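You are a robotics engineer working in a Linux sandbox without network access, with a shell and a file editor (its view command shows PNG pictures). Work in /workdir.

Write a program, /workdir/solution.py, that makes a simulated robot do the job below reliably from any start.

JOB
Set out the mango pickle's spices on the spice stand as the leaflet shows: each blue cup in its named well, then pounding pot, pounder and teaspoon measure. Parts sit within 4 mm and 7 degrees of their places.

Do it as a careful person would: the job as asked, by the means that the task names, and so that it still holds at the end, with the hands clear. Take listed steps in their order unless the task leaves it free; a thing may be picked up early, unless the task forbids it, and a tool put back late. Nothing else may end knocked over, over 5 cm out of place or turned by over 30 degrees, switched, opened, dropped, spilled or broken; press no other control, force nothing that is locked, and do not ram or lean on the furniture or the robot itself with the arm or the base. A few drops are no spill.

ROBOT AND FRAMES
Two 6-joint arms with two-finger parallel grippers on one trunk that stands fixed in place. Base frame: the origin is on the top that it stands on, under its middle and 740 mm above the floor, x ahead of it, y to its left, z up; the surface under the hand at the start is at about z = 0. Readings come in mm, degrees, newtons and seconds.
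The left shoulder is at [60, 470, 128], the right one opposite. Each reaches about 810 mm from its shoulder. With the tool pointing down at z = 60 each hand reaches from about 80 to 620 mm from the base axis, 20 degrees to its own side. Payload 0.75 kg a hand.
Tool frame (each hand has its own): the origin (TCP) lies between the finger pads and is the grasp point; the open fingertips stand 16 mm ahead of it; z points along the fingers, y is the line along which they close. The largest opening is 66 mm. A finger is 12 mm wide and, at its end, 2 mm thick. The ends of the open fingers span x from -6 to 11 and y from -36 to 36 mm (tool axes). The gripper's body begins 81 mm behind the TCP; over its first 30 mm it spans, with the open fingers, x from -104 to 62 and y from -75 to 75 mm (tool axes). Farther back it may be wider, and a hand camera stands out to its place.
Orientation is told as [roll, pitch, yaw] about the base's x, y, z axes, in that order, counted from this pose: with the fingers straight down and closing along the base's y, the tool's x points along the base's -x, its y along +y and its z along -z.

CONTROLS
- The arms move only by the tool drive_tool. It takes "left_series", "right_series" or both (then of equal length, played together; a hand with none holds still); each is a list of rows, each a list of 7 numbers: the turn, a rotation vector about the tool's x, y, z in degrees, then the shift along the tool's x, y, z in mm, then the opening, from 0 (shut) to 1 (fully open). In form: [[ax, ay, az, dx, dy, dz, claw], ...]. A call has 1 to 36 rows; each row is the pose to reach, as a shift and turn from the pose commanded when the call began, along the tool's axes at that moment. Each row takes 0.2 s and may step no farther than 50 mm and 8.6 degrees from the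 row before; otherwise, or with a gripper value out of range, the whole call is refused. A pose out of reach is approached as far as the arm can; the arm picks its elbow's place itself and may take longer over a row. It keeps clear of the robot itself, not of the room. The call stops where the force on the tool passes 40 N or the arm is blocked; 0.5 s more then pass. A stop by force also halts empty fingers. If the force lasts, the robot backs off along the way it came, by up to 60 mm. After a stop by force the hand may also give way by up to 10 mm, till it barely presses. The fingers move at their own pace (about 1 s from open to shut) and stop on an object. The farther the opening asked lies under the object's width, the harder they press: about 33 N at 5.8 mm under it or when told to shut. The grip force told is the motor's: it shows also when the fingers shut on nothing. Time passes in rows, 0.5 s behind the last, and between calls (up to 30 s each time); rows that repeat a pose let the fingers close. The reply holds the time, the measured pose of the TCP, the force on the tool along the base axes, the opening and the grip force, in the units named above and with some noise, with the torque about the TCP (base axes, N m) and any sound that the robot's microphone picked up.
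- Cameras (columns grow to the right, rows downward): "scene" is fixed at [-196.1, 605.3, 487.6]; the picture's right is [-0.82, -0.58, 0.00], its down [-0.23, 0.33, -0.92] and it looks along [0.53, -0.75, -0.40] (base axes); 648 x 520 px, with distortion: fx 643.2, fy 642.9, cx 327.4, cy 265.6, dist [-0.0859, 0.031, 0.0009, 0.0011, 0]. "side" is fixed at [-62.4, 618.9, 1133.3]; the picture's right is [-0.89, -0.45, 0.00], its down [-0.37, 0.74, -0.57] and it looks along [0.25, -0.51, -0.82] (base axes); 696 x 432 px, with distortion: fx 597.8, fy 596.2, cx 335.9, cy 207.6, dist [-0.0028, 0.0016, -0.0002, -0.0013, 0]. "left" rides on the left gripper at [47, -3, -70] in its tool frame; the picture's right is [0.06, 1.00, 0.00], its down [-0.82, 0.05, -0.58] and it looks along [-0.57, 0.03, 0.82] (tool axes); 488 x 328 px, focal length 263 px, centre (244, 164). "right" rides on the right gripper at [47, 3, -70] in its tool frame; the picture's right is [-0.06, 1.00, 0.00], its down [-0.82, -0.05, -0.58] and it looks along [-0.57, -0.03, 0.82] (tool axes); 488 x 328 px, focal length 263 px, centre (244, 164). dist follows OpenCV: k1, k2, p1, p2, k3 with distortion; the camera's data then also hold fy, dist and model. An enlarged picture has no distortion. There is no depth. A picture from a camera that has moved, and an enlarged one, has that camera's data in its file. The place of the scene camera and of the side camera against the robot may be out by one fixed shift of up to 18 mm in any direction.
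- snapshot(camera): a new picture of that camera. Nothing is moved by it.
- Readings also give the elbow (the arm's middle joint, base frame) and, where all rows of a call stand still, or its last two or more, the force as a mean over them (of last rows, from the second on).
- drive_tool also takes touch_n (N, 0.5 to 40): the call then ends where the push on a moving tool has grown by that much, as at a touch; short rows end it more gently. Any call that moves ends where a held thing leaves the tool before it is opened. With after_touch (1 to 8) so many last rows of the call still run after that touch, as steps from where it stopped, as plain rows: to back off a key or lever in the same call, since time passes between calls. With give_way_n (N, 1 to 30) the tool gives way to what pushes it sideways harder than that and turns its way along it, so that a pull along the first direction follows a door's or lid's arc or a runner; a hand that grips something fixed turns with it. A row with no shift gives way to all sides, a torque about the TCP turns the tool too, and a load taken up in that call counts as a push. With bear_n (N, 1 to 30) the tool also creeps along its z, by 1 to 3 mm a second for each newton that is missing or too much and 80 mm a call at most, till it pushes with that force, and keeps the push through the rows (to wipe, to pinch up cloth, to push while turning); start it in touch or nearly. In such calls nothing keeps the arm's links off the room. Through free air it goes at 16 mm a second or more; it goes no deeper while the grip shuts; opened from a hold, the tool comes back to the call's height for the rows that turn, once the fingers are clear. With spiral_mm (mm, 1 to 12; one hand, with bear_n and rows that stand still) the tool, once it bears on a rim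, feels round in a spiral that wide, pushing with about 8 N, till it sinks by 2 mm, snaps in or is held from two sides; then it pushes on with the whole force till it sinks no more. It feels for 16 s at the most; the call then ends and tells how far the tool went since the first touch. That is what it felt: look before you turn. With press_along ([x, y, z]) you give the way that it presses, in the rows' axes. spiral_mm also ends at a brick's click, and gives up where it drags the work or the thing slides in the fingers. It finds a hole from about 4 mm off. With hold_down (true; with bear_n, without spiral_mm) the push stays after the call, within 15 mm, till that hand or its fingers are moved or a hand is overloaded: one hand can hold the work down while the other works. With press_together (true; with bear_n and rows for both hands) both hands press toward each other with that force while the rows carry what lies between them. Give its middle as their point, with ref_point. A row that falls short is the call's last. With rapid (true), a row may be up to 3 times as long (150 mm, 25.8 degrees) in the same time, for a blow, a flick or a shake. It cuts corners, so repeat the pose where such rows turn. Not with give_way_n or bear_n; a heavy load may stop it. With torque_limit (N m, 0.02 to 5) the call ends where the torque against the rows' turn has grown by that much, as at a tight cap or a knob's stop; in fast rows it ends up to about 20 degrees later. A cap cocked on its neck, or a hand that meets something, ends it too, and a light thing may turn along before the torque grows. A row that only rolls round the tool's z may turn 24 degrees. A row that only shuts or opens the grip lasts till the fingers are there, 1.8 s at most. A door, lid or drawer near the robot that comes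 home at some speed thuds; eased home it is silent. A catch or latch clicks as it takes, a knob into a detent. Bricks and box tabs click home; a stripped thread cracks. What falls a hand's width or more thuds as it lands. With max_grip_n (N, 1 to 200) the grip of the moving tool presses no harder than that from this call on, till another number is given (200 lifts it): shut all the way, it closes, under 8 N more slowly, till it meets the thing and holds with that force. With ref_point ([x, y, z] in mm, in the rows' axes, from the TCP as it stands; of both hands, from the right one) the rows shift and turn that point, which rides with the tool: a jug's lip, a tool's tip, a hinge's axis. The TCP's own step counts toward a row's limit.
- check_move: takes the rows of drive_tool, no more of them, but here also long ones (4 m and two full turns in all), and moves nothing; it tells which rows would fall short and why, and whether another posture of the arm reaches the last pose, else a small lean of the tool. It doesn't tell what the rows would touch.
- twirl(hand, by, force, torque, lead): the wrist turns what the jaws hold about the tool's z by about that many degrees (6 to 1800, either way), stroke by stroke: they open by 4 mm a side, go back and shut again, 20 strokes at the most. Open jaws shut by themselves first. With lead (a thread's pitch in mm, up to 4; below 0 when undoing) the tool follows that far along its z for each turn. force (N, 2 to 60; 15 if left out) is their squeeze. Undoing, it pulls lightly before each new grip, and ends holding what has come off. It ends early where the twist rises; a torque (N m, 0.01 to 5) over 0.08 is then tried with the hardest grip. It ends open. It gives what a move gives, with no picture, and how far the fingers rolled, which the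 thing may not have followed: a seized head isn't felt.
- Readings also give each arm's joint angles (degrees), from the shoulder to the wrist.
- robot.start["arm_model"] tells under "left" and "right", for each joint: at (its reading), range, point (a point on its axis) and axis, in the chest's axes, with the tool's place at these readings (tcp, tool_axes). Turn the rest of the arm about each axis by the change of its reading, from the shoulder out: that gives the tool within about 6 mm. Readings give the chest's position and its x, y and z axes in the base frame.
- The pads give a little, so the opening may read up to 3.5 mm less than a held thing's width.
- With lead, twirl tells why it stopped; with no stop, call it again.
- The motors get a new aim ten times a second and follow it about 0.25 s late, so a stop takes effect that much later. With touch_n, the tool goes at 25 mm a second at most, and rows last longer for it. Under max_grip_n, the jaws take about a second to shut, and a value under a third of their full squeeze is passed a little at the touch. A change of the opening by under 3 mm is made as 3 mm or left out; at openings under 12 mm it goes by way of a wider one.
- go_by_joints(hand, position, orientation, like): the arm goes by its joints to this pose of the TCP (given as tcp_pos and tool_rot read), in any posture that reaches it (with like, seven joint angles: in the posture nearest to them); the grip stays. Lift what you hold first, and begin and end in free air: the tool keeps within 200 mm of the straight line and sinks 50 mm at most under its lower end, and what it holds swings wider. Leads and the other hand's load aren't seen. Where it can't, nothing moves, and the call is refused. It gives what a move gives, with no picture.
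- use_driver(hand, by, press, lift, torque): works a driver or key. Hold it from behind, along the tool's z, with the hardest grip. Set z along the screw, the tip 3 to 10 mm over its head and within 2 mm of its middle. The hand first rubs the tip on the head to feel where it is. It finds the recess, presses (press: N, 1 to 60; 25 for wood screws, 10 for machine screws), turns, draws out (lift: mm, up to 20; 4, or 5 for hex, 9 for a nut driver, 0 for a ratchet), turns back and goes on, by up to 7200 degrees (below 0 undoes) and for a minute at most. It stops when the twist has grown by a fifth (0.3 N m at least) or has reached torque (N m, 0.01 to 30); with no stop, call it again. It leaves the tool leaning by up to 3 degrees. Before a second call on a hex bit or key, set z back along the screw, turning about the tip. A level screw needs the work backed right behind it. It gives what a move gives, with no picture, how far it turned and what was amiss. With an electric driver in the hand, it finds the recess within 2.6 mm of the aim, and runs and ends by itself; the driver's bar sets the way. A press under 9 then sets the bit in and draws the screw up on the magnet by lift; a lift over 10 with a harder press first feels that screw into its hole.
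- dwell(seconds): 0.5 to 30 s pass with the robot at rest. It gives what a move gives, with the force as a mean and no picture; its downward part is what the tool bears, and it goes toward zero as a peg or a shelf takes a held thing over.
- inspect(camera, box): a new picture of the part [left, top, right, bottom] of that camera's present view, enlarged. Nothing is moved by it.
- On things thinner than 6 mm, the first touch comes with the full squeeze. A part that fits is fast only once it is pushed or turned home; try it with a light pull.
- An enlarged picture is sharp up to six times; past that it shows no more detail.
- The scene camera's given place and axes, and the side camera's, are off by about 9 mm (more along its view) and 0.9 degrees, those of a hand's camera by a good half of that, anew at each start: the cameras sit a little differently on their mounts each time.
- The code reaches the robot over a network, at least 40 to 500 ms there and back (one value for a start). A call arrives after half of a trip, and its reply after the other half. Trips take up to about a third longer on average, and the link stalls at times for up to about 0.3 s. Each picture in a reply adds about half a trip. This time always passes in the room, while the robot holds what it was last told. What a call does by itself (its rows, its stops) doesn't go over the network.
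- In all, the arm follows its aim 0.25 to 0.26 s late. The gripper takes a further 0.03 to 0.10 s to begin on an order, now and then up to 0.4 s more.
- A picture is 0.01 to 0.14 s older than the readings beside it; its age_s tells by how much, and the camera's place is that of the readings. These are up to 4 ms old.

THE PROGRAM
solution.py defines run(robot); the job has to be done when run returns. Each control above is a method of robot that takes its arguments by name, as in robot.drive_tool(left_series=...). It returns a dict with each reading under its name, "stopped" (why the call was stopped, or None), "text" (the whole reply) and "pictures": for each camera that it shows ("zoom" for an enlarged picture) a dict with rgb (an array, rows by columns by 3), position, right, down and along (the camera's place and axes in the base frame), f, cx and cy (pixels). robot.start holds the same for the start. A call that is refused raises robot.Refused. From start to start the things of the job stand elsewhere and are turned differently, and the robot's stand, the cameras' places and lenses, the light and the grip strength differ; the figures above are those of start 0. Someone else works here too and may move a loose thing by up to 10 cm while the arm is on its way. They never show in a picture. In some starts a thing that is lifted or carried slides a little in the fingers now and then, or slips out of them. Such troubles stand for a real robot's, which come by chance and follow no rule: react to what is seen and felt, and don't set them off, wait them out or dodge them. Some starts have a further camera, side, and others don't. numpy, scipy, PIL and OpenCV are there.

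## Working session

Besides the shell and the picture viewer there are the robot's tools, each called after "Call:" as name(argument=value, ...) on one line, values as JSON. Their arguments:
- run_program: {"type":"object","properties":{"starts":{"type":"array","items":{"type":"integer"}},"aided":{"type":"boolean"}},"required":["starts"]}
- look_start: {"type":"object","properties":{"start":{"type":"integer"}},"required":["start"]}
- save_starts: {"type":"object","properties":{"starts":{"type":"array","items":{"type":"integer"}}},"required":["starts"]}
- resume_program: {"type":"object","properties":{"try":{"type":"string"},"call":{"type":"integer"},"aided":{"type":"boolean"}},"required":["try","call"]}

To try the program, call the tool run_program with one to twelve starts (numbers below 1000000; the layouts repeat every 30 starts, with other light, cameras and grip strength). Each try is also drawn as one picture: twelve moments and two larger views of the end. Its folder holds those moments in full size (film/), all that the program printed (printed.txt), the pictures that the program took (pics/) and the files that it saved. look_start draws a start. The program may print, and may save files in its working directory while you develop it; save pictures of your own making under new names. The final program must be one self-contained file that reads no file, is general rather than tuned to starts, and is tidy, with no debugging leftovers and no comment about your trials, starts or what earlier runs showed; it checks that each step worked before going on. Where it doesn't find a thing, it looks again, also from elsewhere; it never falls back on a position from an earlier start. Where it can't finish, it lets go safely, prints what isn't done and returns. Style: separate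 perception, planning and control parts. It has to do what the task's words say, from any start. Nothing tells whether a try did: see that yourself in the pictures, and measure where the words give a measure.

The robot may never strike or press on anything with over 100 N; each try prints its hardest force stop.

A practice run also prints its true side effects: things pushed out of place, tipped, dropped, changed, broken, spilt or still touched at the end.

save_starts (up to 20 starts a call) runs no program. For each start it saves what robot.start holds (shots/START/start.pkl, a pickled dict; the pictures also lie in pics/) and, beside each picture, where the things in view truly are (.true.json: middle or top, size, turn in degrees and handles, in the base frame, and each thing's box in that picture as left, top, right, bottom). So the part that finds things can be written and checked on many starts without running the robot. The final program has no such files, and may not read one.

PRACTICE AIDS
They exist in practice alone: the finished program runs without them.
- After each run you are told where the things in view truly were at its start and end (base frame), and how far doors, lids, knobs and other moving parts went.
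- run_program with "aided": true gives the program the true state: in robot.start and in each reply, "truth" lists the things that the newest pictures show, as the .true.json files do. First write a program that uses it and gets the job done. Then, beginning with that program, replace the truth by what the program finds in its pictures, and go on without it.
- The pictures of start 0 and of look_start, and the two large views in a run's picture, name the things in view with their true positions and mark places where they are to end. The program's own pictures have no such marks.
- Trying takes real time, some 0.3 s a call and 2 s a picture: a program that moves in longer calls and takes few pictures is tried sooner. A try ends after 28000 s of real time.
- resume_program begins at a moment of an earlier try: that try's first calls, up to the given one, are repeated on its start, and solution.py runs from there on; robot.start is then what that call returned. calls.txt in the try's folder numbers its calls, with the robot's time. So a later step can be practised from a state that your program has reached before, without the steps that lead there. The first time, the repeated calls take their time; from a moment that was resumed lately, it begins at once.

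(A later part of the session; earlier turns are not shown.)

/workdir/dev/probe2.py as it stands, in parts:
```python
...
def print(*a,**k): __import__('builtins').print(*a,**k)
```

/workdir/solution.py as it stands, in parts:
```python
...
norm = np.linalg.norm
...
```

Call:
run_program(starts=[600,602,605,608,611,613,615,618,620,624,625,627], aided=false)

```text
start 600: the program ran to its end; ended at 682 s after 389 calls; force stops 0; side effects: none; picture: runs/034_start600/film.png
truly, at the start (base frame, mm): turmeric cup middle [303.0, -247.0, 26.0], turned 90.0 degrees; chilli cup middle [335.0, -359.0, 26.0], turned -101.0 degrees; hing cup middle [272.0, 235.0, 26.0], turned -101.0 degrees; mustard cup middle [378.0, 138.0, 26.0], turned -19.0 degrees; salt cup middle [275.0, 119.0, 26.0], turned -153.0 degrees; brass pounding pot middle [237.0, -355.0, 33.0], turned -33.0 degrees; brass pounder middle [370.0, 218.0, 61.0], turned -90.0 degrees; teaspoon measure middle [426.0, -312.0, 16.0], turned -90.0 degrees; spice stand middle [330.0, -67.0, 29.0], turned -90.0 degrees; spice work board middle [330.0, -67.0, 14.0], turned -90.0 degrees; spice stand leaflet middle [579.0, -35.0, 133.0], turned -93.0 degrees
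truly, at the end (base frame, mm): turmeric cup middle [308.0, 30.0, 48.0], turned -88.0 degrees; chilli cup middle [370.0, -2.0, 48.0], turned -91.0 degrees; hing cup middle [394.0, -67.0, 48.0], turned -91.0 degrees; mustard cup middle [369.0, -131.0, 48.0], turned -90.0 degrees; salt cup middle [309.0, -162.0, 48.0], turned -89.0 degrees; brass pounding pot middle [298.0, -68.0, 55.0], turned -33.0 degrees; brass pounder middle [253.0, 11.0, 71.0], turned -91.0 degrees; teaspoon measure middle [252.0, -132.0, 48.0], turned -90.0 degrees; steel tray middle [210.0, 705.0, 11.0], turned -90.0 degrees; spice stand middle [330.0, -67.0, 29.0], turned -90.0 degrees; spice work board middle [330.0, -67.0, 14.0], turned -90.0 degrees
Setback: it is not seen between the fingers.
All parts are in place.

start 602: the program ran to its end; ended at 729 s after 423 calls; force stops 0; side effects: none; picture: runs/034_start602/film.png
truly, at the start (base frame, mm): turmeric cup middle [277.0, -230.0, 26.0], turned 162.0 degrees; chilli cup middle [285.0, -309.0, 26.0], turned -101.0 degrees; hing cup middle [261.0, 261.0, 26.0], turned -86.0 degrees; mustard cup middle [353.0, 182.0, 26.0], turned -29.0 degrees; salt cup middle [208.0, 183.0, 26.0], turned -74.0 degrees; brass pounding pot middle [165.0, -321.0, 33.0], turned 146.0 degrees; brass pounder middle [320.0, 268.0, 61.0], turned -90.0 degrees; teaspoon measure middle [376.0, -261.0, 16.0], turned -90.0 degrees; spice stand middle [280.0, -17.0, 29.0], turned -90.0 degrees; spice work board middle [280.0, -17.0, 14.0], turned -90.0 degrees; spice stand leaflet middle [541.0, 18.0, 133.0], turned -95.0 degrees
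truly, at the end (base frame, mm): turmeric cup middle [259.0, 79.0, 48.0], turned -89.0 degrees; chilli cup middle [318.0, 47.0, 48.0], turned -91.0 degrees; hing cup middle [344.0, -17.0, 48.0], turned -91.0 degrees; mustard cup middle [319.0, -80.0, 48.0], turned -90.0 degrees; salt cup middle [257.0, -112.0, 48.0], turned -91.0 degrees; brass pounding pot middle [248.0, -18.0, 55.0], turned 85.0 degrees; brass pounder middle [202.0, 61.0, 71.0], turned -90.0 degrees; teaspoon measure middle [202.0, -84.0, 48.0], turned -90.0 degrees; steel tray middle [160.0, 755.0, 11.0], turned -90.0 degrees
Setback: the left arm stopped: stopped in row 6 (left hand): the held thing left the tool; the commanded pose is now the measured one.
Setback: the left arm stopped: stopped in row 6 (left hand): the held thing left the tool; the commanded pose is now the measured one.
Setback: the right arm stopped: stopped in row 5 (right hand): the held thing left the tool; the commanded pose is now the measured one.
All parts are in place.

start 605: the program ran to its end; ended at 650 s after 366 calls; force stops 0; side effects: none; picture: runs/034_start605/film.png
truly, at the start (base frame, mm): turmeric cup middle [70.0, -246.0, 26.0], turned -168.0 degrees; chilli cup middle [165.0, -300.0, 26.0], turned 72.0 degrees; hing cup middle [88.0, 289.0, 26.0], turned -126.0 degrees; mustard cup middle [238.0, 183.0, 26.0], turned -128.0 degrees; salt cup middle [121.0, 184.0, 26.0], turned -97.0 degrees; brass pounding pot middle [159.0, -209.0, 33.0], turned -73.0 degrees; brass pounder middle [220.0, 268.0, 61.0], turned -90.0 degrees; teaspoon measure middle [276.0, -262.0, 16.0], turned -90.0 degrees; spice stand leaflet middle [452.0, -72.0, 133.0], turned -92.0 degrees
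truly, at the end (base frame, mm): turmeric cup middle [159.0, 79.0, 48.0], turned -89.0 degrees; chilli cup middle [219.0, 48.0, 48.0], turned -92.0 degrees; hing cup middle [244.0, -16.0, 48.0], turned -89.0 degrees; mustard cup middle [219.0, -81.0, 48.0], turned -93.0 degrees; salt cup middle [158.0, -112.0, 48.0], turned -90.0 degrees; brass pounding pot middle [148.0, -17.0, 55.0], turned -73.0 degrees; brass pounder middle [103.0, 61.0, 71.0], turned -91.0 degrees; teaspoon measure middle [102.0, -83.0, 48.0], turned -90.0 degrees; spice stand leaflet middle [452.0, -72.0, 133.0], turned -92.0 degrees
Setback: the right arm stopped: stopped in row 5 (right hand): the held thing left the tool; the commanded pose is now the measured one.
All parts are in place.

start 608: the program ran to its end; ended at 586 s after 335 calls; force stops 0; side effects: none; picture: runs/034_start608/film.png
truly, at the start (base frame, mm): turmeric cup middle [120.0, -204.0, 26.0], turned -33.0 degrees; chilli cup middle [146.0, -314.0, 26.0], turned 5.0 degrees; hing cup middle [338.0, 281.0, 26.0], turned -75.0 degrees; mustard cup middle [287.0, 198.0, 26.0], turned 84.0 degrees; salt cup middle [209.0, 182.0, 26.0], turned -112.0 degrees; brass pounding pot middle [210.0, -233.0, 33.0], turned -9.0 degrees; brass pounder middle [270.0, 268.0, 61.0], turned -90.0 degrees; teaspoon measure middle [292.0, -316.0, 16.0], turned -17.0 degrees; spice stand middle [230.0, -17.0, 29.0], turned -90.0 degrees; spice work board middle [230.0, -17.0, 14.0], turned -90.0 degrees; spice stand leaflet middle [495.0, 38.0, 133.0], turned -89.0 degrees
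truly, at the end (base frame, mm): turmeric cup middle [208.0, 78.0, 48.0], turned -88.0 degrees; chilli cup middle [269.0, 47.0, 48.0], turned -90.0 degrees; hing cup middle [295.0, -18.0, 48.0], turned -91.0 degrees; mustard cup middle [268.0, -81.0, 48.0], turned -92.0 degrees; salt cup middle [208.0, -111.0, 48.0], turned -90.0 degrees; brass pounding pot middle [198.0, -17.0, 55.0], turned -10.0 degrees; brass pounder middle [152.0, 61.0, 71.0], turned -89.0 degrees; teaspoon measure middle [153.0, -82.0, 48.0], turned -90.0 degrees
All parts are in place.

start 611: the program ran to its end; ended at 681 s after 366 calls; force stops 0; side effects: none; picture: runs/034_start611/film.png
truly, at the start (base frame, mm): turmeric cup middle [101.0, -278.0, 26.0], turned -135.0 degrees; chilli cup middle [204.0, -300.0, 26.0], turned -170.0 degrees; hing cup middle [70.0, 268.0, 26.0], turned -115.0 degrees; mustard cup middle [235.0, 193.0, 26.0], turned 72.0 degrees; salt cup middle [75.0, 181.0, 26.0], turned 120.0 degrees; brass pounding pot middle [200.0, -222.0, 33.0], turned -90.0 degrees; brass pounder middle [220.0, 268.0, 61.0], turned -90.0 degrees; teaspoon measure middle [276.0, -262.0, 16.0], turned -90.0 degrees
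truly, at the end (base frame, mm): turmeric cup middle [158.0, 79.0, 48.0], turned -89.0 degrees; chilli cup middle [220.0, 47.0, 48.0], turned -89.0 degrees; hing cup middle [244.0, -17.0, 48.0], turned -89.0 degrees; mustard cup middle [220.0, -80.0, 48.0], turned -90.0 degrees; salt cup middle [158.0, -112.0, 48.0], turned -91.0 degrees; brass pounding pot middle [149.0, -16.0, 55.0], turned -90.0 degrees; brass pounder middle [102.0, 60.0, 71.0], turned -50.0 degrees; teaspoon measure middle [102.0, -83.0, 48.0], turned -90.0 degrees
Setback: it is not seen between the fingers.
Setback: the right arm stopped: stopped in row 5 (right hand): the held thing left the tool; the commanded pose is now the measured one.
Setback: the right arm stopped: stopped in row 6 (right hand): the held thing left the tool; the commanded pose is now the measured one.
All parts are in place.

start 613: the program ran to its end; ended at 596 s after 350 calls; force stops 0; side effects: none; picture: runs/034_start613/film.png
truly, at the start (base frame, mm): turmeric cup middle [101.0, -292.0, 26.0], turned 59.0 degrees; chilli cup middle [185.0, -309.0, 26.0], turned -101.0 degrees; hing cup middle [108.0, 268.0, 26.0], turned -92.0 degrees; mustard cup middle [229.0, 192.0, 26.0], turned -28.0 degrees; salt cup middle [108.0, 183.0, 26.0], turned -74.0 degrees; brass pounding pot middle [200.0, -222.0, 33.0], turned -90.0 degrees; brass pounder middle [220.0, 268.0, 61.0], turned -90.0 degrees; teaspoon measure middle [276.0, -262.0, 16.0], turned -90.0 degrees; spice stand leaflet middle [438.0, -2.0, 133.0], turned -93.0 degrees
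truly, at the end (base frame, mm): turmeric cup middle [158.0, 80.0, 48.0], turned -92.0 degrees; chilli cup middle [219.0, 48.0, 48.0], turned -92.0 degrees; hing cup middle [245.0, -18.0, 48.0], turned -92.0 degrees; mustard cup middle [219.0, -80.0, 48.0], turned -93.0 degrees; salt cup middle [159.0, -114.0, 48.0], turned -90.0 degrees; brass pounding pot middle [148.0, -17.0, 55.0], turned -90.0 degrees; brass pounder middle [103.0, 61.0, 71.0], turned -90.0 degrees; teaspoon measure middle [103.0, -83.0, 48.0], turned -90.0 degrees
All parts are in place.

start 615: the program ran to its end; ended at 560 s after 316 calls; force stops 0; side effects: none; picture: runs/034_start615/film.png
truly, at the start (base frame, mm): turmeric cup middle [76.0, -271.0, 26.0], turned -162.0 degrees; chilli cup middle [205.0, -302.0, 26.0], turned 19.0 degrees; hing cup middle [54.0, 273.0, 25.0], turned 56.0 degrees; mustard cup middle [156.0, 185.0, 26.0], turned 107.0 degrees; salt cup middle [79.0, 188.0, 26.0], turned -164.0 degrees; brass pounding pot middle [200.0, -222.0, 33.0], turned -90.0 degrees; brass pounder middle [220.0, 268.0, 61.0], turned -90.0 degrees; teaspoon measure middle [277.0, -271.0, 16.0], turned -90.0 degrees
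truly, at the end (base frame, mm): turmeric cup middle [158.0, 78.0, 48.0], turned -89.0 degrees; chilli cup middle [220.0, 48.0, 48.0], turned -93.0 degrees; hing cup middle [243.0, -17.0, 48.0], turned -90.0 degrees; mustard cup middle [220.0, -81.0, 48.0], turned -88.0 degrees; salt cup middle [157.0, -112.0, 48.0], turned -91.0 degrees; brass pounding pot middle [148.0, -17.0, 55.0], turned -93.0 degrees; brass pounder middle [102.0, 60.0, 71.0], turned -90.0 degrees; teaspoon measure middle [102.0, -84.0, 48.0], turned -90.0 degrees
All parts are in place.

start 618: the program ran to its end; ended at 518 s after 308 calls; force stops 0; side effects: none; picture: runs/034_start618/film.png
truly, at the start (base frame, mm): turmeric cup middle [63.0, -308.0, 26.0], turned 160.0 degrees; chilli cup middle [208.0, -299.0, 26.0], turned -49.0 degrees; hing cup middle [88.0, 264.0, 26.0], turned 31.0 degrees; mustard cup middle [192.0, 183.0, 26.0], turned -83.0 degrees; salt cup middle [108.0, 183.0, 26.0], turned -74.0 degrees; brass pounding pot middle [74.0, -210.0, 33.0], turned 67.0 degrees; brass pounder middle [220.0, 268.0, 61.0], turned -90.0 degrees; teaspoon measure middle [276.0, -262.0, 16.0], turned -90.0 degrees
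truly, at the end (base frame, mm): turmeric cup middle [158.0, 80.0, 48.0], turned -87.0 degrees; chilli cup middle [219.0, 46.0, 48.0], turned -92.0 degrees; hing cup middle [244.0, -18.0, 48.0], turned -90.0 degrees; mustard cup middle [220.0, -81.0, 48.0], turned -89.0 degrees; salt cup middle [158.0, -111.0, 48.0], turned -91.0 degrees; brass pounding pot middle [149.0, -17.0, 55.0], turned 67.0 degrees; brass pounder middle [102.0, 60.0, 71.0], turned -90.0 degrees; teaspoon measure middle [102.0, -83.0, 48.0], turned -90.0 degrees
All parts are in place.

start 620: the program ran to its end; ended at 729 s after 366 calls; force stops 0; side effects: none; picture: runs/034_start620/film.png
truly, at the start (base frame, mm): turmeric cup middle [66.0, -316.0, 26.0], turned -142.0 degrees; chilli cup middle [154.0, -305.0, 26.0], turned -156.0 degrees; hing cup middle [296.0, 276.0, 26.0], turned -139.0 degrees; mustard cup middle [192.0, 183.0, 26.0], turned -83.0 degrees; salt cup middle [75.0, 164.0, 26.0], turned -153.0 degrees; brass pounding pot middle [200.0, -222.0, 33.0], turned -90.0 degrees; brass pounder middle [220.0, 268.0, 61.0], turned -90.0 degrees; teaspoon measure middle [276.0, -262.0, 16.0], turned -90.0 degrees; spice stand leaflet middle [452.0, -13.0, 133.0], turned -91.0 degrees; spice stand middle [180.0, -17.0, 29.0], turned -90.0 degrees; spice work board middle [180.0, -17.0, 14.0], turned -90.0 degrees
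truly, at the end (base frame, mm): turmeric cup middle [158.0, 77.0, 48.0], turned -90.0 degrees; chilli cup middle [218.0, 47.0, 48.0], turned -89.0 degrees; hing cup middle [244.0, -17.0, 48.0], turned -90.0 degrees; mustard cup middle [218.0, -82.0, 48.0], turned -91.0 degrees; salt cup middle [158.0, -112.0, 48.0], turned -91.0 degrees; brass pounding pot middle [149.0, -16.0, 55.0], turned -90.0 degrees; brass pounder middle [102.0, 61.0, 71.0], turned -90.0 degrees; teaspoon measure middle [103.0, -83.0, 48.0], turned -90.0 degrees
Setback: the right arm stopped: stopped in row 5 (right hand): the held thing left the tool; the commanded pose is now the measured one.
Setback: it is not seen between the fingers.
All parts are in place.

start 624: the program ran to its end; ended at 668 s after 405 calls; force stops 0; side effects: none; picture: runs/034_start624/film.png
truly, at the start (base frame, mm): turmeric cup middle [172.0, -353.0, 26.0], turned -112.0 degrees; chilli cup middle [245.0, -342.0, 26.0], turned -5.0 degrees; hing cup middle [244.0, 230.0, 26.0], turned -96.0 degrees; mustard cup middle [379.0, 226.0, 26.0], turned -106.0 degrees; salt cup middle [172.0, 125.0, 26.0], turned 175.0 degrees; brass pounding pot middle [220.0, -272.0, 33.0], turned 173.0 degrees; brass pounder middle [320.0, 218.0, 61.0], turned -90.0 degrees; teaspoon measure middle [376.0, -311.0, 16.0], turned -90.0 degrees; spice stand middle [280.0, -67.0, 29.0], turned -90.0 degrees; spice work board middle [280.0, -67.0, 14.0], turned -90.0 degrees; spice stand leaflet middle [559.0, -86.0, 133.0], turned -86.0 degrees
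truly, at the end (base frame, mm): turmeric cup middle [258.0, 27.0, 48.0], turned -90.0 degrees; chilli cup middle [320.0, -2.0, 48.0], turned -91.0 degrees; hing cup middle [343.0, -67.0, 48.0], turned -90.0 degrees; mustard cup middle [320.0, -131.0, 48.0], turned -88.0 degrees; salt cup middle [258.0, -162.0, 48.0], turned -91.0 degrees; brass pounding pot middle [248.0, -67.0, 55.0], turned 173.0 degrees; brass pounder middle [203.0, 11.0, 71.0], turned -90.0 degrees; teaspoon measure middle [202.0, -134.0, 48.0], turned -90.0 degrees; steel tray middle [160.0, 705.0, 11.0], turned -90.0 degrees; spice stand middle [280.0, -67.0, 29.0], turned -90.0 degrees; spice stand leaflet middle [559.0, -86.0, 133.0], turned -86.0 degrees; spice work board middle [280.0, -67.0, 14.0], turned -90.0 degrees
Setback: it is no longer where it was.
All parts are in place.

start 625: the program ran to its end; ended at 707 s after 399 calls; force stops 0; side effects: none; picture: runs/034_start625/film.png
truly, at the start (base frame, mm): turmeric cup middle [91.0, -230.0, 26.0], turned -45.0 degrees; chilli cup middle [234.0, -300.0, 26.0], turned 27.0 degrees; hing cup middle [108.0, 268.0, 26.0], turned -92.0 degrees; mustard cup middle [291.0, 239.0, 26.0], turned 92.0 degrees; salt cup middle [77.0, 159.0, 26.0], turned -169.0 degrees; brass pounding pot middle [258.0, -217.0, 33.0], turned -21.0 degrees; brass pounder middle [220.0, 268.0, 61.0], turned -90.0 degrees; teaspoon measure middle [74.0, -314.0, 16.0], turned -11.0 degrees
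truly, at the end (base frame, mm): turmeric cup middle [158.0, 79.0, 48.0], turned -91.0 degrees; chilli cup middle [219.0, 47.0, 48.0], turned -90.0 degrees; hing cup middle [244.0, -18.0, 48.0], turned -90.0 degrees; mustard cup middle [218.0, -82.0, 48.0], turned -92.0 degrees; salt cup middle [157.0, -111.0, 48.0], turned -91.0 degrees; brass pounding pot middle [149.0, -16.0, 55.0], turned -21.0 degrees; brass pounder middle [101.0, 61.0, 71.0], turned -90.0 degrees; teaspoon measure middle [102.0, -84.0, 48.0], turned -90.0 degrees
Setback: it has slid too far in the fingers.
Setback: it has moved.
All parts are in place.

start 627: the program ran to its end; ended at 797 s after 427 calls; force stops 0; side effects: none; picture: runs/034_start627/film.png
truly, at the start (base frame, mm): turmeric cup middle [233.0, -261.0, 26.0], turned -68.0 degrees; chilli cup middle [295.0, -361.0, 26.0], turned 169.0 degrees; hing cup middle [258.0, 218.0, 26.0], turned -92.0 degrees; mustard cup middle [372.0, 150.0, 26.0], turned -97.0 degrees; salt cup middle [294.0, 132.0, 26.0], turned 74.0 degrees; brass pounding pot middle [422.0, -274.0, 33.0], turned 126.0 degrees; brass pounder middle [370.0, 218.0, 61.0], turned -90.0 degrees; teaspoon measure middle [425.0, -361.0, 16.0], turned -4.0 degrees; spice stand middle [330.0, -67.0, 29.0], turned -90.0 degrees; spice work board middle [330.0, -67.0, 14.0], turned -90.0 degrees; spice stand leaflet middle [580.0, -92.0, 133.0], turned -92.0 degrees
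truly, at the end (base frame, mm): turmeric cup middle [309.0, 29.0, 48.0], turned -89.0 degrees; chilli cup middle [370.0, -3.0, 48.0], turned -89.0 degrees; hing cup middle [394.0, -67.0, 48.0], turned -91.0 degrees; mustard cup middle [369.0, -130.0, 48.0], turned -88.0 degrees; salt cup middle [309.0, -161.0, 48.0], turned -90.0 degrees; brass pounding pot middle [298.0, -66.0, 55.0], turned 128.0 degrees; brass pounder middle [252.0, 11.0, 71.0], turned -90.0 degrees; teaspoon measure middle [253.0, -133.0, 48.0], turned -90.0 degrees; steel tray middle [210.0, 705.0, 11.0], turned -90.0 degrees; spice stand middle [330.0, -67.0, 29.0], turned -90.0 degrees; spice work board middle [330.0, -67.0, 14.0], turned -90.0 degrees; spice stand leaflet middle [580.0, -92.0, 133.0], turned -92.0 degrees
Setback: the right arm stopped: stopped in row 6 (right hand): the held thing left the tool; the commanded pose is now the measured one.
Setback: the right arm stopped: stopped in row 5 (right hand): the held thing left the tool; the commanded pose is now the measured one.
All parts are in place.
```

```bash
cd /workdir && md5sum solution.py && ls runs/034_start600 && cat > dev/check034.py <<'EOF'
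import numpy as np
goal = [(-22,95.5,48),(39.3,64.2,48),(64,0,48),(39.3,-64.2,48),(-22,-95.5,48),(-32,0,55),(-78,78,71),(-78,-66.5,48)]
names = "turmeric chilli hing mustard salt pot pounder spoon".split()
E = {
600:((330,-67),[(308,30,48,-88),(370,-2,48,-91),(394,-67,48,-91),(369,-131,48,-90),(309,-162,48,-89),(298,-68,55,None),(253,11,71,None),(252,-132,48,-90)]),
602:((280,-17),[(259,79,48,-89),(318,47,48,-91),(344,-17,48,-91),(319,-80,48,-90),(257,-112,48,-91),(248,-18,55,None),(202,61,71,None),(202,-84,48,-90)]),
605:((180,-17),[(159,79,48,-89),(219,48,48,-92),(244,-16,48,-89),(219,-81,48,-93),(158,-112,48,-90),(148,-17,55,None),(103,61,71,None),(102,-83,48,-90)]),
608:((230,-17),[(208,78,48,-88),(269,47,48,-90),(295,-18,48,-91),(268,-81,48,-92),(208,-111,48,-90),(198,-17,55,None),(152,61,71,None),(153,-82,48,-90)]),
611:((180,-17),[(158,79,48,-89),(220,47,48,-89),(244,-17,48,-89),(220,-80,48,-90),(158,-112,48,-91),(149,-16,55,None),(102,60,71,None),(102,-83,48,-90)]),
613:((180,-17),[(158,80,48,-92),(219,48,48,-92),(245,-18,48,-92),(219,-80,48,-93),(159,-114,48,-90),(148,-17,55,None),(103,61,71,None),(103,-83,48,-90)]),
615:((180,-17),[(158,78,48,-89),(220,48,48,-93),(243,-17,48,-90),(220,-81,48,-88),(157,-112,48,-91),(148,-17,55,None),(102,60,71,None),(102,-84,48,-90)]),
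618:((180,-17),[(158,80,48,-87),(219,46,48,-92),(244,-18,48,-90),(220,-81,48,-89),(158,-111,48,-91),(149,-17,55,None),(102,60,71,None),(102,-83,48,-90)]),
620:((180,-17),[(158,77,48,-90),(218,47,48,-89),(244,-17,48,-90),(218,-82,48,-91),(158,-112,48,-91),(149,-16,55,None),(102,61,71,None),(103,-83,48,-90)]),
624:((280,-67),[(258,27,48,-90),(320,-2,48,-91),(343,-67,48,-90),(320,-131,48,-88),(258,-162,48,-91),(248,-67,55,None),(203,11,71,None),(202,-134,48,-90)]),
625:((180,-17),[(158,79,48,-91),(219,47,48,-90),(244,-18,48,-90),(218,-82,48,-92),(157,-111,48,-91),(149,-16,55,None),(101,61,71,None),(102,-84,48,-90)]),
627:((330,-67),[(309,29,48,-89),(370,-3,48,-89),(394,-67,48,-91),(369,-130,48,-88),(309,-161,48,-90),(298,-66,55,None),(252,11,71,None),(253,-133,48,-90)]),
}
for s,(c,ps) in E.items():
    d=[np.linalg.norm(np.array(p[:3])-np.array(g)-[*c,0]) for p,g in zip(ps,goal)]
    a=[abs(p[3]+90) for p in ps if p[3] is not None]
    print(s, "worst mm %.1f (%s)"%(max(d),names[int(np.argmax(d))]), "worst deg", max(a))
EOF
python dev/check034.py; for d in runs/034_start*; do echo "$d slips=$(grep -c 'left the tool' $d/printed.txt) slides=$(grep -c 'slid too far' $d/printed.txt) other=$(grep Setback $d/printed.txt | grep -vc -e 'left the tool' -e 'slid too far') last=$(tail -1 $d/printed.txt)"; done
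```

```text
16fd823954f5f059abdde64574fdce3a  solution.py
calls.txt
film
film.png
pics
printed.txt
solution.py
600 worst mm 1.5 (turmeric) worst deg 2
602 worst mm 1.3 (chilli) worst deg 1
605 worst mm 1.1 (turmeric) worst deg 3
608 worst mm 1.8 (spoon) worst deg 2
611 worst mm 1.4 (pot) worst deg 1
613 worst mm 1.8 (salt) worst deg 3
615 worst mm 1.1 (salt) worst deg 3
618 worst mm 1.5 (turmeric) worst deg 3
620 worst mm 1.5 (mustard) worst deg 1
624 worst mm 1.5 (turmeric) worst deg 2
625 worst mm 1.8 (salt) worst deg 2
627 worst mm 1.8 (salt) worst deg 2
runs/034_start600 slips=0 slides=0 other=1 last=All parts are in place.
runs/034_start602 slips=3 slides=0 other=0 last=All parts are in place.
runs/034_start605 slips=1 slides=0 other=0 last=All parts are in place.
runs/034_start608 slips=0 slides=0 other=0 last=All parts are in place.
runs/034_start611 slips=2 slides=0 other=1 last=All parts are in place.
runs/034_start613 slips=0 slides=0 other=0 last=All parts are in place.
runs/034_start615 slips=0 slides=0 other=0 last=All parts are in place.
runs/034_start618 slips=0 slides=0 other=0 last=All parts are in place.
runs/034_start620 slips=1 slides=0 other=1 last=All parts are in place.
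runs/034_start624 slips=0 slides=0 other=1 last=All parts are in place.
runs/034_start625 slips=0 slides=1 other=1 last=All parts are in place.
runs/034_start627 slips=2 slides=0 other=0 last=All parts are in place.
```

View /workdir/runs/034_start602/film.png

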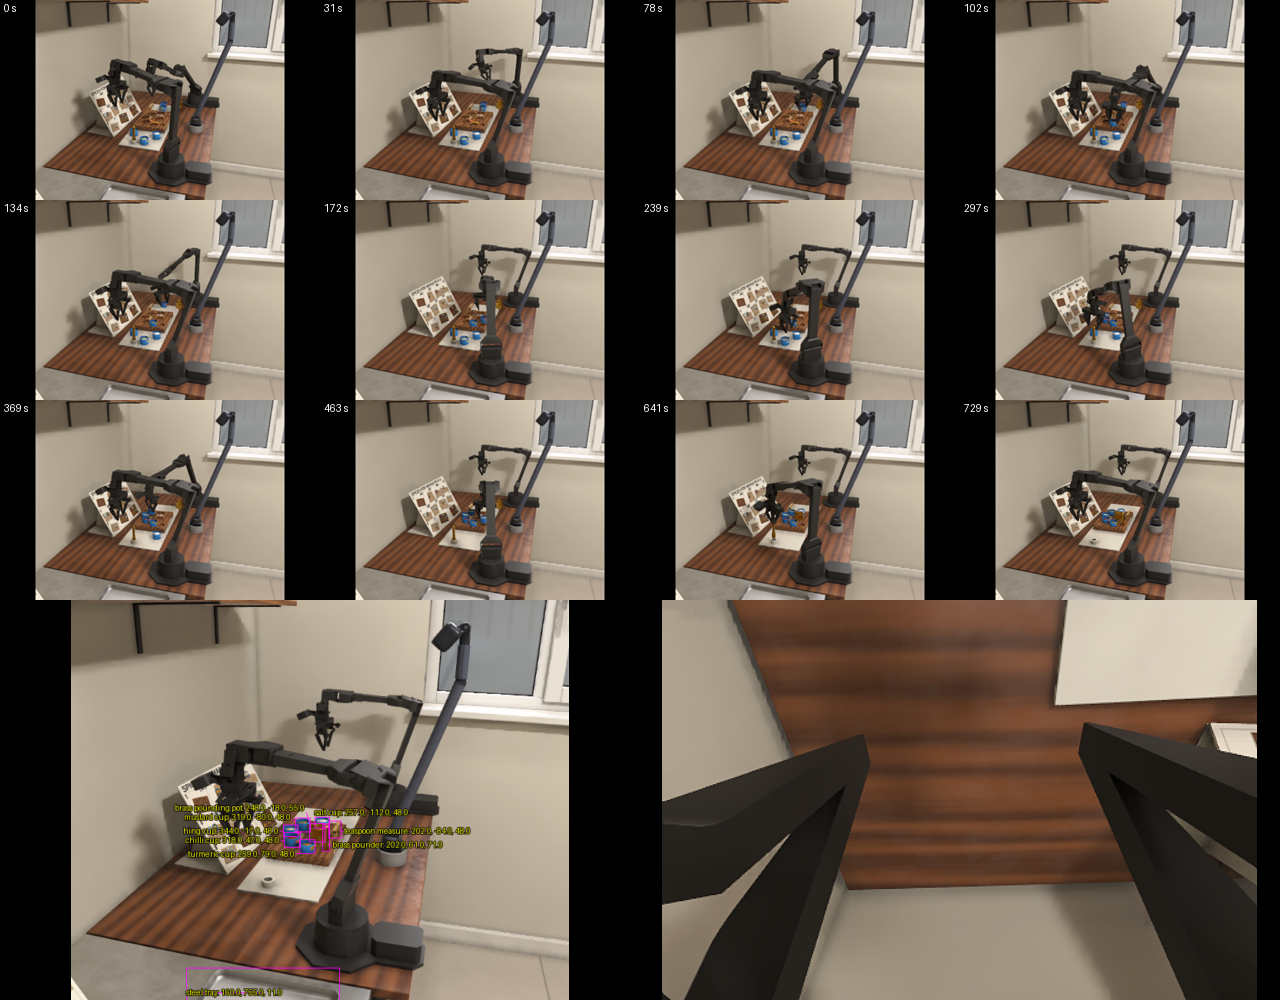

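```bash
cd /workdir && grep -n -i -E "open\(|pickle\.|truth|\.json|imwrite|np\.save|debug|trial|start [0-9]" solution.py; sed -n '1700,1979p' solution.py
```

```text
            self.mounted[arm.hand] = self.scene.learn_mount(view)
        return self.scene.observe(view)

    def view(self, target, distance, slant, bearing=None, hands=HANDS):
        """Look at a point with the hand that does so best, if any can; gives the parts seen."""
        options = {hand: self.planner.viewpoint(hand, self.arms[hand].pose, np.array(target), distance, slant, bearing)
                   for hand in hands}
        hand = min(hands, key=lambda hand: options[hand][0] + (0 if hand == self.active else 2))
        return self.look_from(hand, options[hand][1]) if np.isfinite(options[hand][0]) else []

    def look_from(self, hand, pose):
        try:
            arm = self.use(hand)
            self.go(arm, pose)
            return self.look(arm)
        except Setback as setback:
            self.recover(setback)
            return []

    # ---- Getting to know the scene ----

    def prepare(self):
        for hand, arm in self.arms.items():
            arm.wake()
            arm.follow(self.planner.sweep(hand, arm.pose, self.rest_pose(hand)))
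        self.find_stand()
        for hand in ("right", "left"):
            self.calibrate(hand)
            self.view((0, 230 * SIDE[hand], 20), 330, 10 * DEG, np.pi, [hand])
            self.view((0, 230 * SIDE[hand], 20), 300, 30 * DEG, -90 * DEG * SIDE[hand], [hand])

    def find_stand(self):
        for hand, guess in itertools.product(("right", "left"), STAND_GUESSES):
            goal = inv(self.calibration.stand()) @ tool_pose(np.add(guess, (0, -10, 260)), 0, 20 * DEG)
            if np.isfinite(self.planner.strain(hand, goal)):
                self.look_from(hand, goal)
                if self.scene.sightings[hand]:
                    return
        raise Setback("the spice stand was not found")

    def calibrate(self, hand):
        """Look at the stand from several sides, till this arm's errors are known."""
        for slant, bearing in ((15, None), (30, 120), (30, 60), (20, 150), (20, 90), (10, 180), (35, 100)):
            self.view((0, 0, STAND_TOP), 250 if slant < 30 else 220, slant * DEG,
                      bearing and bearing * DEG * SIDE[hand], [hand])
            if self.scene.sightings[hand] >= 3 and self.mounted[hand] and bearing not in (None, 120):
                return
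        raise Setback(f"the {hand} hand could not be calibrated")

    def search(self, name):
        """Look round for missing parts: once for any, and from all sides for those like the named one."""
        leads = [part.middle for part in self.scene.parts + [self.scene.lost] if part and not self.scene.knows(part)]
        looks = [(lead, 190, slant, bearing) for slant, bearing in ((20, None), (30, 90), (30, -90)) for lead in leads]
        looks += [(spot, 270, 15, None) for spot in BOARD_SPOTS]
        further = [(spot, 270, 15, None) for spot in TABLE_SPOTS]
        further += [(spot, 220, 30, bearing) for bearing in (90, -90, 180) for spot in BOARD_SPOTS]
        for count, (spot, distance, slant, bearing) in enumerate(looks + further):
            if not any(count < len(looks) or SHAPES[other] is SHAPES[name] for other in self.scene.missing()):
                return
            self.view(spot, distance, slant * DEG, bearing and bearing * DEG)

    def locate(self, name):
        """The named part, once a picture has shown where it now is."""
        for bearing in (None, 90, -90, 180):
            part = self.scene.part(name)
            if part and not part.sure:
                self.view(part.middle, 160, 30 * DEG, bearing and bearing * DEG)
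        if part in self.scene.parts and not part.sure:
            self.scene.lose(part)
        self.search(name)
        if name in self.scene.missing():
            raise Missing(f"the {name} was not found")
        return self.scene.part(name)

    def read_label(self, cup):
        """Walk the camera round a cup till it is clear which way its label faces."""
        for offset in (0, 0, 40, -40, 80, -80, 180):
            if cup.label.doubt < 2.2 * DEG:
                return
            cup.sure = cup in self.view(cup.middle + [0, 0, 6], 150, 38 * DEG, yaw_of(cup.pose) + np.pi + offset * DEG)
            if cup not in self.scene.parts:
                raise Setback("it is no longer where it was")
        if cup.label.doubt > 6 * DEG:
            cup.label = Label()
            raise Setback("its label was not made out")

    def look_at_ends(self, part):
        """Look at a toppled part from both ends and from the side, to tell how it lies."""
        heading = yaw_of(part.pose)
        for offset, slant in ((0, 45), (180, 45), (90, 15)):
            self.view(part.middle, 150, slant * DEG, heading + offset * DEG)
            if part not in self.scene.parts:
                raise Setback("it is no longer where it was")

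    # ---- Picking and placing ----

    def hover(self, arm, part, grasp):
        """Bring the open fingers over the part and look at it from there."""
        planned, wide = part.pose, openings(part.shape)[0]
        if abs(arm.opening - wide) > 3:
            arm.set_opening(wide)
        self.go(arm, raised(planned @ grasp, headroom(part.shape) + 28))
        self.look(arm)
        self.check_way(part, planned, grasp)

    def pick(self, arm, part, grasp, hold):
        """Come down round the part, correcting by sight on the way; grasp it and lift it clear."""
        name, planned = part.name, part.pose
        for height in (headroom(part.shape), 0):
            arm.settle(raised(part.pose @ grasp, height), 1.0)
            if part not in self.look(arm) or part.name != name:
                raise Setback("it is not seen between the fingers", planned @ grasp)
            self.check_way(part, planned, grasp)
            arm.settle(raised(part.pose @ grasp, height), 1.0)
        part.grip, part.label, part.mouthward, part.sure = inv(hold), Label(), np.zeros(3), False
        arm.set_opening(0, max_grip_n=GRASPS[part.shape][2])
        self.check_hold(arm, part)
        arm.rise(seat_depth(part.shape, part.pose) + 15, 8)

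    def check_way(self, part, planned, grasp):
        """Make sure that the part is still about where the grasp was planned, with room for the fingers."""
        if (part not in self.scene.parts or norm(((part.pose - planned) @ grasp)[:3, 3]) > 12
                or angle_between(part.pose, planned) > 20 * DEG):
            raise Setback("it has moved")
        if self.planner.gaps(part.pose @ grasp, hand_points(openings(part.shape)[0]), [part]).min() < -2.5:
            raise Setback("something is in the way of the fingers")

    @staticmethod
    def holds(arm, part):
        return -7 < arm.opening - GRASPS[part.shape][1] < 4

    def check_hold(self, arm, part):
        if not self.holds(arm, part):
            raise Setback("it is not between the fingers")

    def align(self, arm, part, goal):
        """Bring the held part to a pose by sight, allowing for how it may have slid in the fingers."""
        made_out = False
        for _ in range(4):
            made_out |= part in self.look(arm)
            self.check_hold(arm, part)
            if not np.isfinite(self.planner.release_costs(arm.hand, part, goal[None])):
                raise Setback("it has slid too far in the fingers")
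            close = norm((part.pose - goal)[:3, 3]) < 4 and angle_between(part.pose, goal) < 3 * DEG
            arm.settle(goal @ inv(part.grip), 0.6, part.grip[:3, 3])
            if close and made_out:
                return
        if not made_out:
            raise Setback("it is not made out in the fingers", arm.pose)

    def lower(self, arm, part, goal):
        """Lower the held part to a pose; tells whether it got there or came to bear on something."""
        arm.follow([goal @ inv(part.grip)], 4, in_touch=True)
        if (arm.pose @ part.grip)[2, 3] > goal[2, 3] + 2.2:
            arm.nudge_down(2.5)
        self.look(arm)
        self.check_hold(arm, part)
        return part.pose[2, 3] < goal[2, 3] + 3.2 and lean_of(inv(goal) @ part.pose) < 4 * DEG

    def put(self, arm, part, place):
        """Carry the held part over a place, try it gently in the opening, and let go once it is seated."""
        depth, aim = seat_depth(part.shape, place), place
        self.go(arm, raised(place, depth + 12) @ inv(part.grip))
        for _ in range(7):
            self.align(arm, part, raised(aim, depth + 4))
            entered = not depth or self.lower(arm, part, raised(aim, depth - 4.5))
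            if entered and self.lower(arm, part, raised(place, -0.5)):
                return self.let_go(arm, part)
            aim = shifted(aim, np.clip(0.6 * (place - part.pose)[:3, 3] * [1, 1, 0], -1, 1))
            arm.follow([raised(aim, depth + 7) @ inv(part.grip)], 6, in_touch=True)
        raise Setback("it does not go down into its place")

    def let_go(self, arm, part):
        part.grip, part.sure = None, False
        arm.set_opening(openings(part.shape)[1])
        arm.rise(headroom(part.shape) + 2)
        self.look(arm)
        arm.set_opening(FULL_OPENING)

    # ---- When a step does not work out ----

    def set_down(self, arm, part):
        """Put the held part on a clear place or, failing that, on whatever is under it."""
        place = self.planner.refuge(arm.hand, part)
        with contextlib.suppress(Setback):
            if place is not None:
                self.put(arm, part, place)
        if part.grip is not None and self.holds(arm, part):
            skin = carry(arm.pose @ part.grip, part.shape.skin)
            with contextlib.suppress(Setback):
                arm.touch_down((skin[:, 2] - support_height(skin[:, :2])).min())
            self.let_go(arm, part)

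    def recover(self, trouble):
        """Empty the working hand without dropping anything, and draw it back."""
        print(f"Setback: {trouble}.")
        arm, part = self.arms.get(self.active), self.scene.held()
        if trouble.pose is not None:
            self.planner.shunned[arm.hand].append(trouble.pose)
        if part and self.holds(arm, part):
            with contextlib.suppress(Setback):
                self.set_down(arm, part)
        if self.scene.held():
            self.scene.drop(part, (arm.pose @ part.grip)[:2, 3])
        if arm:
            with contextlib.suppress(Setback):
                if not arm.claw:
                    arm.set_opening(arm.opening + 12)
                arm.rise(np.clip(190 - arm.pose[2, 3], 1, 50))
                arm.set_opening(FULL_OPENING)
                arm.wake()

    # ---- The steps ----

    def examine(self, name, limits):
        """The named part, looked at closely enough to tell whether it is in its place."""
        part = self.locate(name)
        if not in_place(part, limits) and norm((part.pose - PLACES[name])[:3, 3]) < 20:
            part.sure = False
            part = self.locate(name)
        if toppled(part.pose):
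            self.look_at_ends(part)
        if part.shape is CUP and not toppled(part.pose):
            self.read_label(part)
        return part

    def move(self, part, limits):
        """Take the part to its place or to a relay, unless a look from close by shows it in place."""
        hop = self.planner.hop(part)
        if not np.isfinite(hop.cost):
            raise Setback("no hand can take it to its place")
        arm = self.use(hop.hand)
        self.hover(arm, part, hop.grasp)
        if not in_place(part, limits):
            self.pick(arm, part, hop.grasp, hop.hold)
            self.put(arm, part, hop.place)

    def set_out(self, name):
        """See the part into its place; tells whether it was not there at first sight."""
        limits = LATER_CHECK if name in self.done else FIRST_CHECK
        self.done.discard(name)
        for attempt in range(ATTEMPTS + 1):
            try:
                part = self.examine(name, limits)
                if part.name != name:
                    continue
                if in_place(part, limits):
                    self.done.add(name)
                    return attempt > 0
                if attempt < ATTEMPTS:
                    self.move(part, limits)
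            except Missing:
                raise
            except Setback as setback:
                self.recover(setback)
                if self.scene.part(name):
                    self.scene.part(name).sure = False
        raise Setback(f"the {name} could not be brought to its place")

    def do(self):
        """Set out the parts in order, then go over them again till none needs moving."""
        self.prepare()
        for _ in range(3):
            if not any([self.set_out(name) for name in ORDER]):
                return
            for part in self.scene.parts:
                part.sure = False
            self.view((0, 0, STAND_TOP), 230, 15 * DEG)


def run(robot):
    job = Job(robot)
    try:
        job.do()
    except Setback as trouble:
        job.recover(trouble)
    with contextlib.suppress(Setback):
        job.use(None)
    undone = [name for name in ORDER if name not in job.done]
    print(f"Not in place: {', '.join(undone)}." if undone else "All parts are in place.")
```

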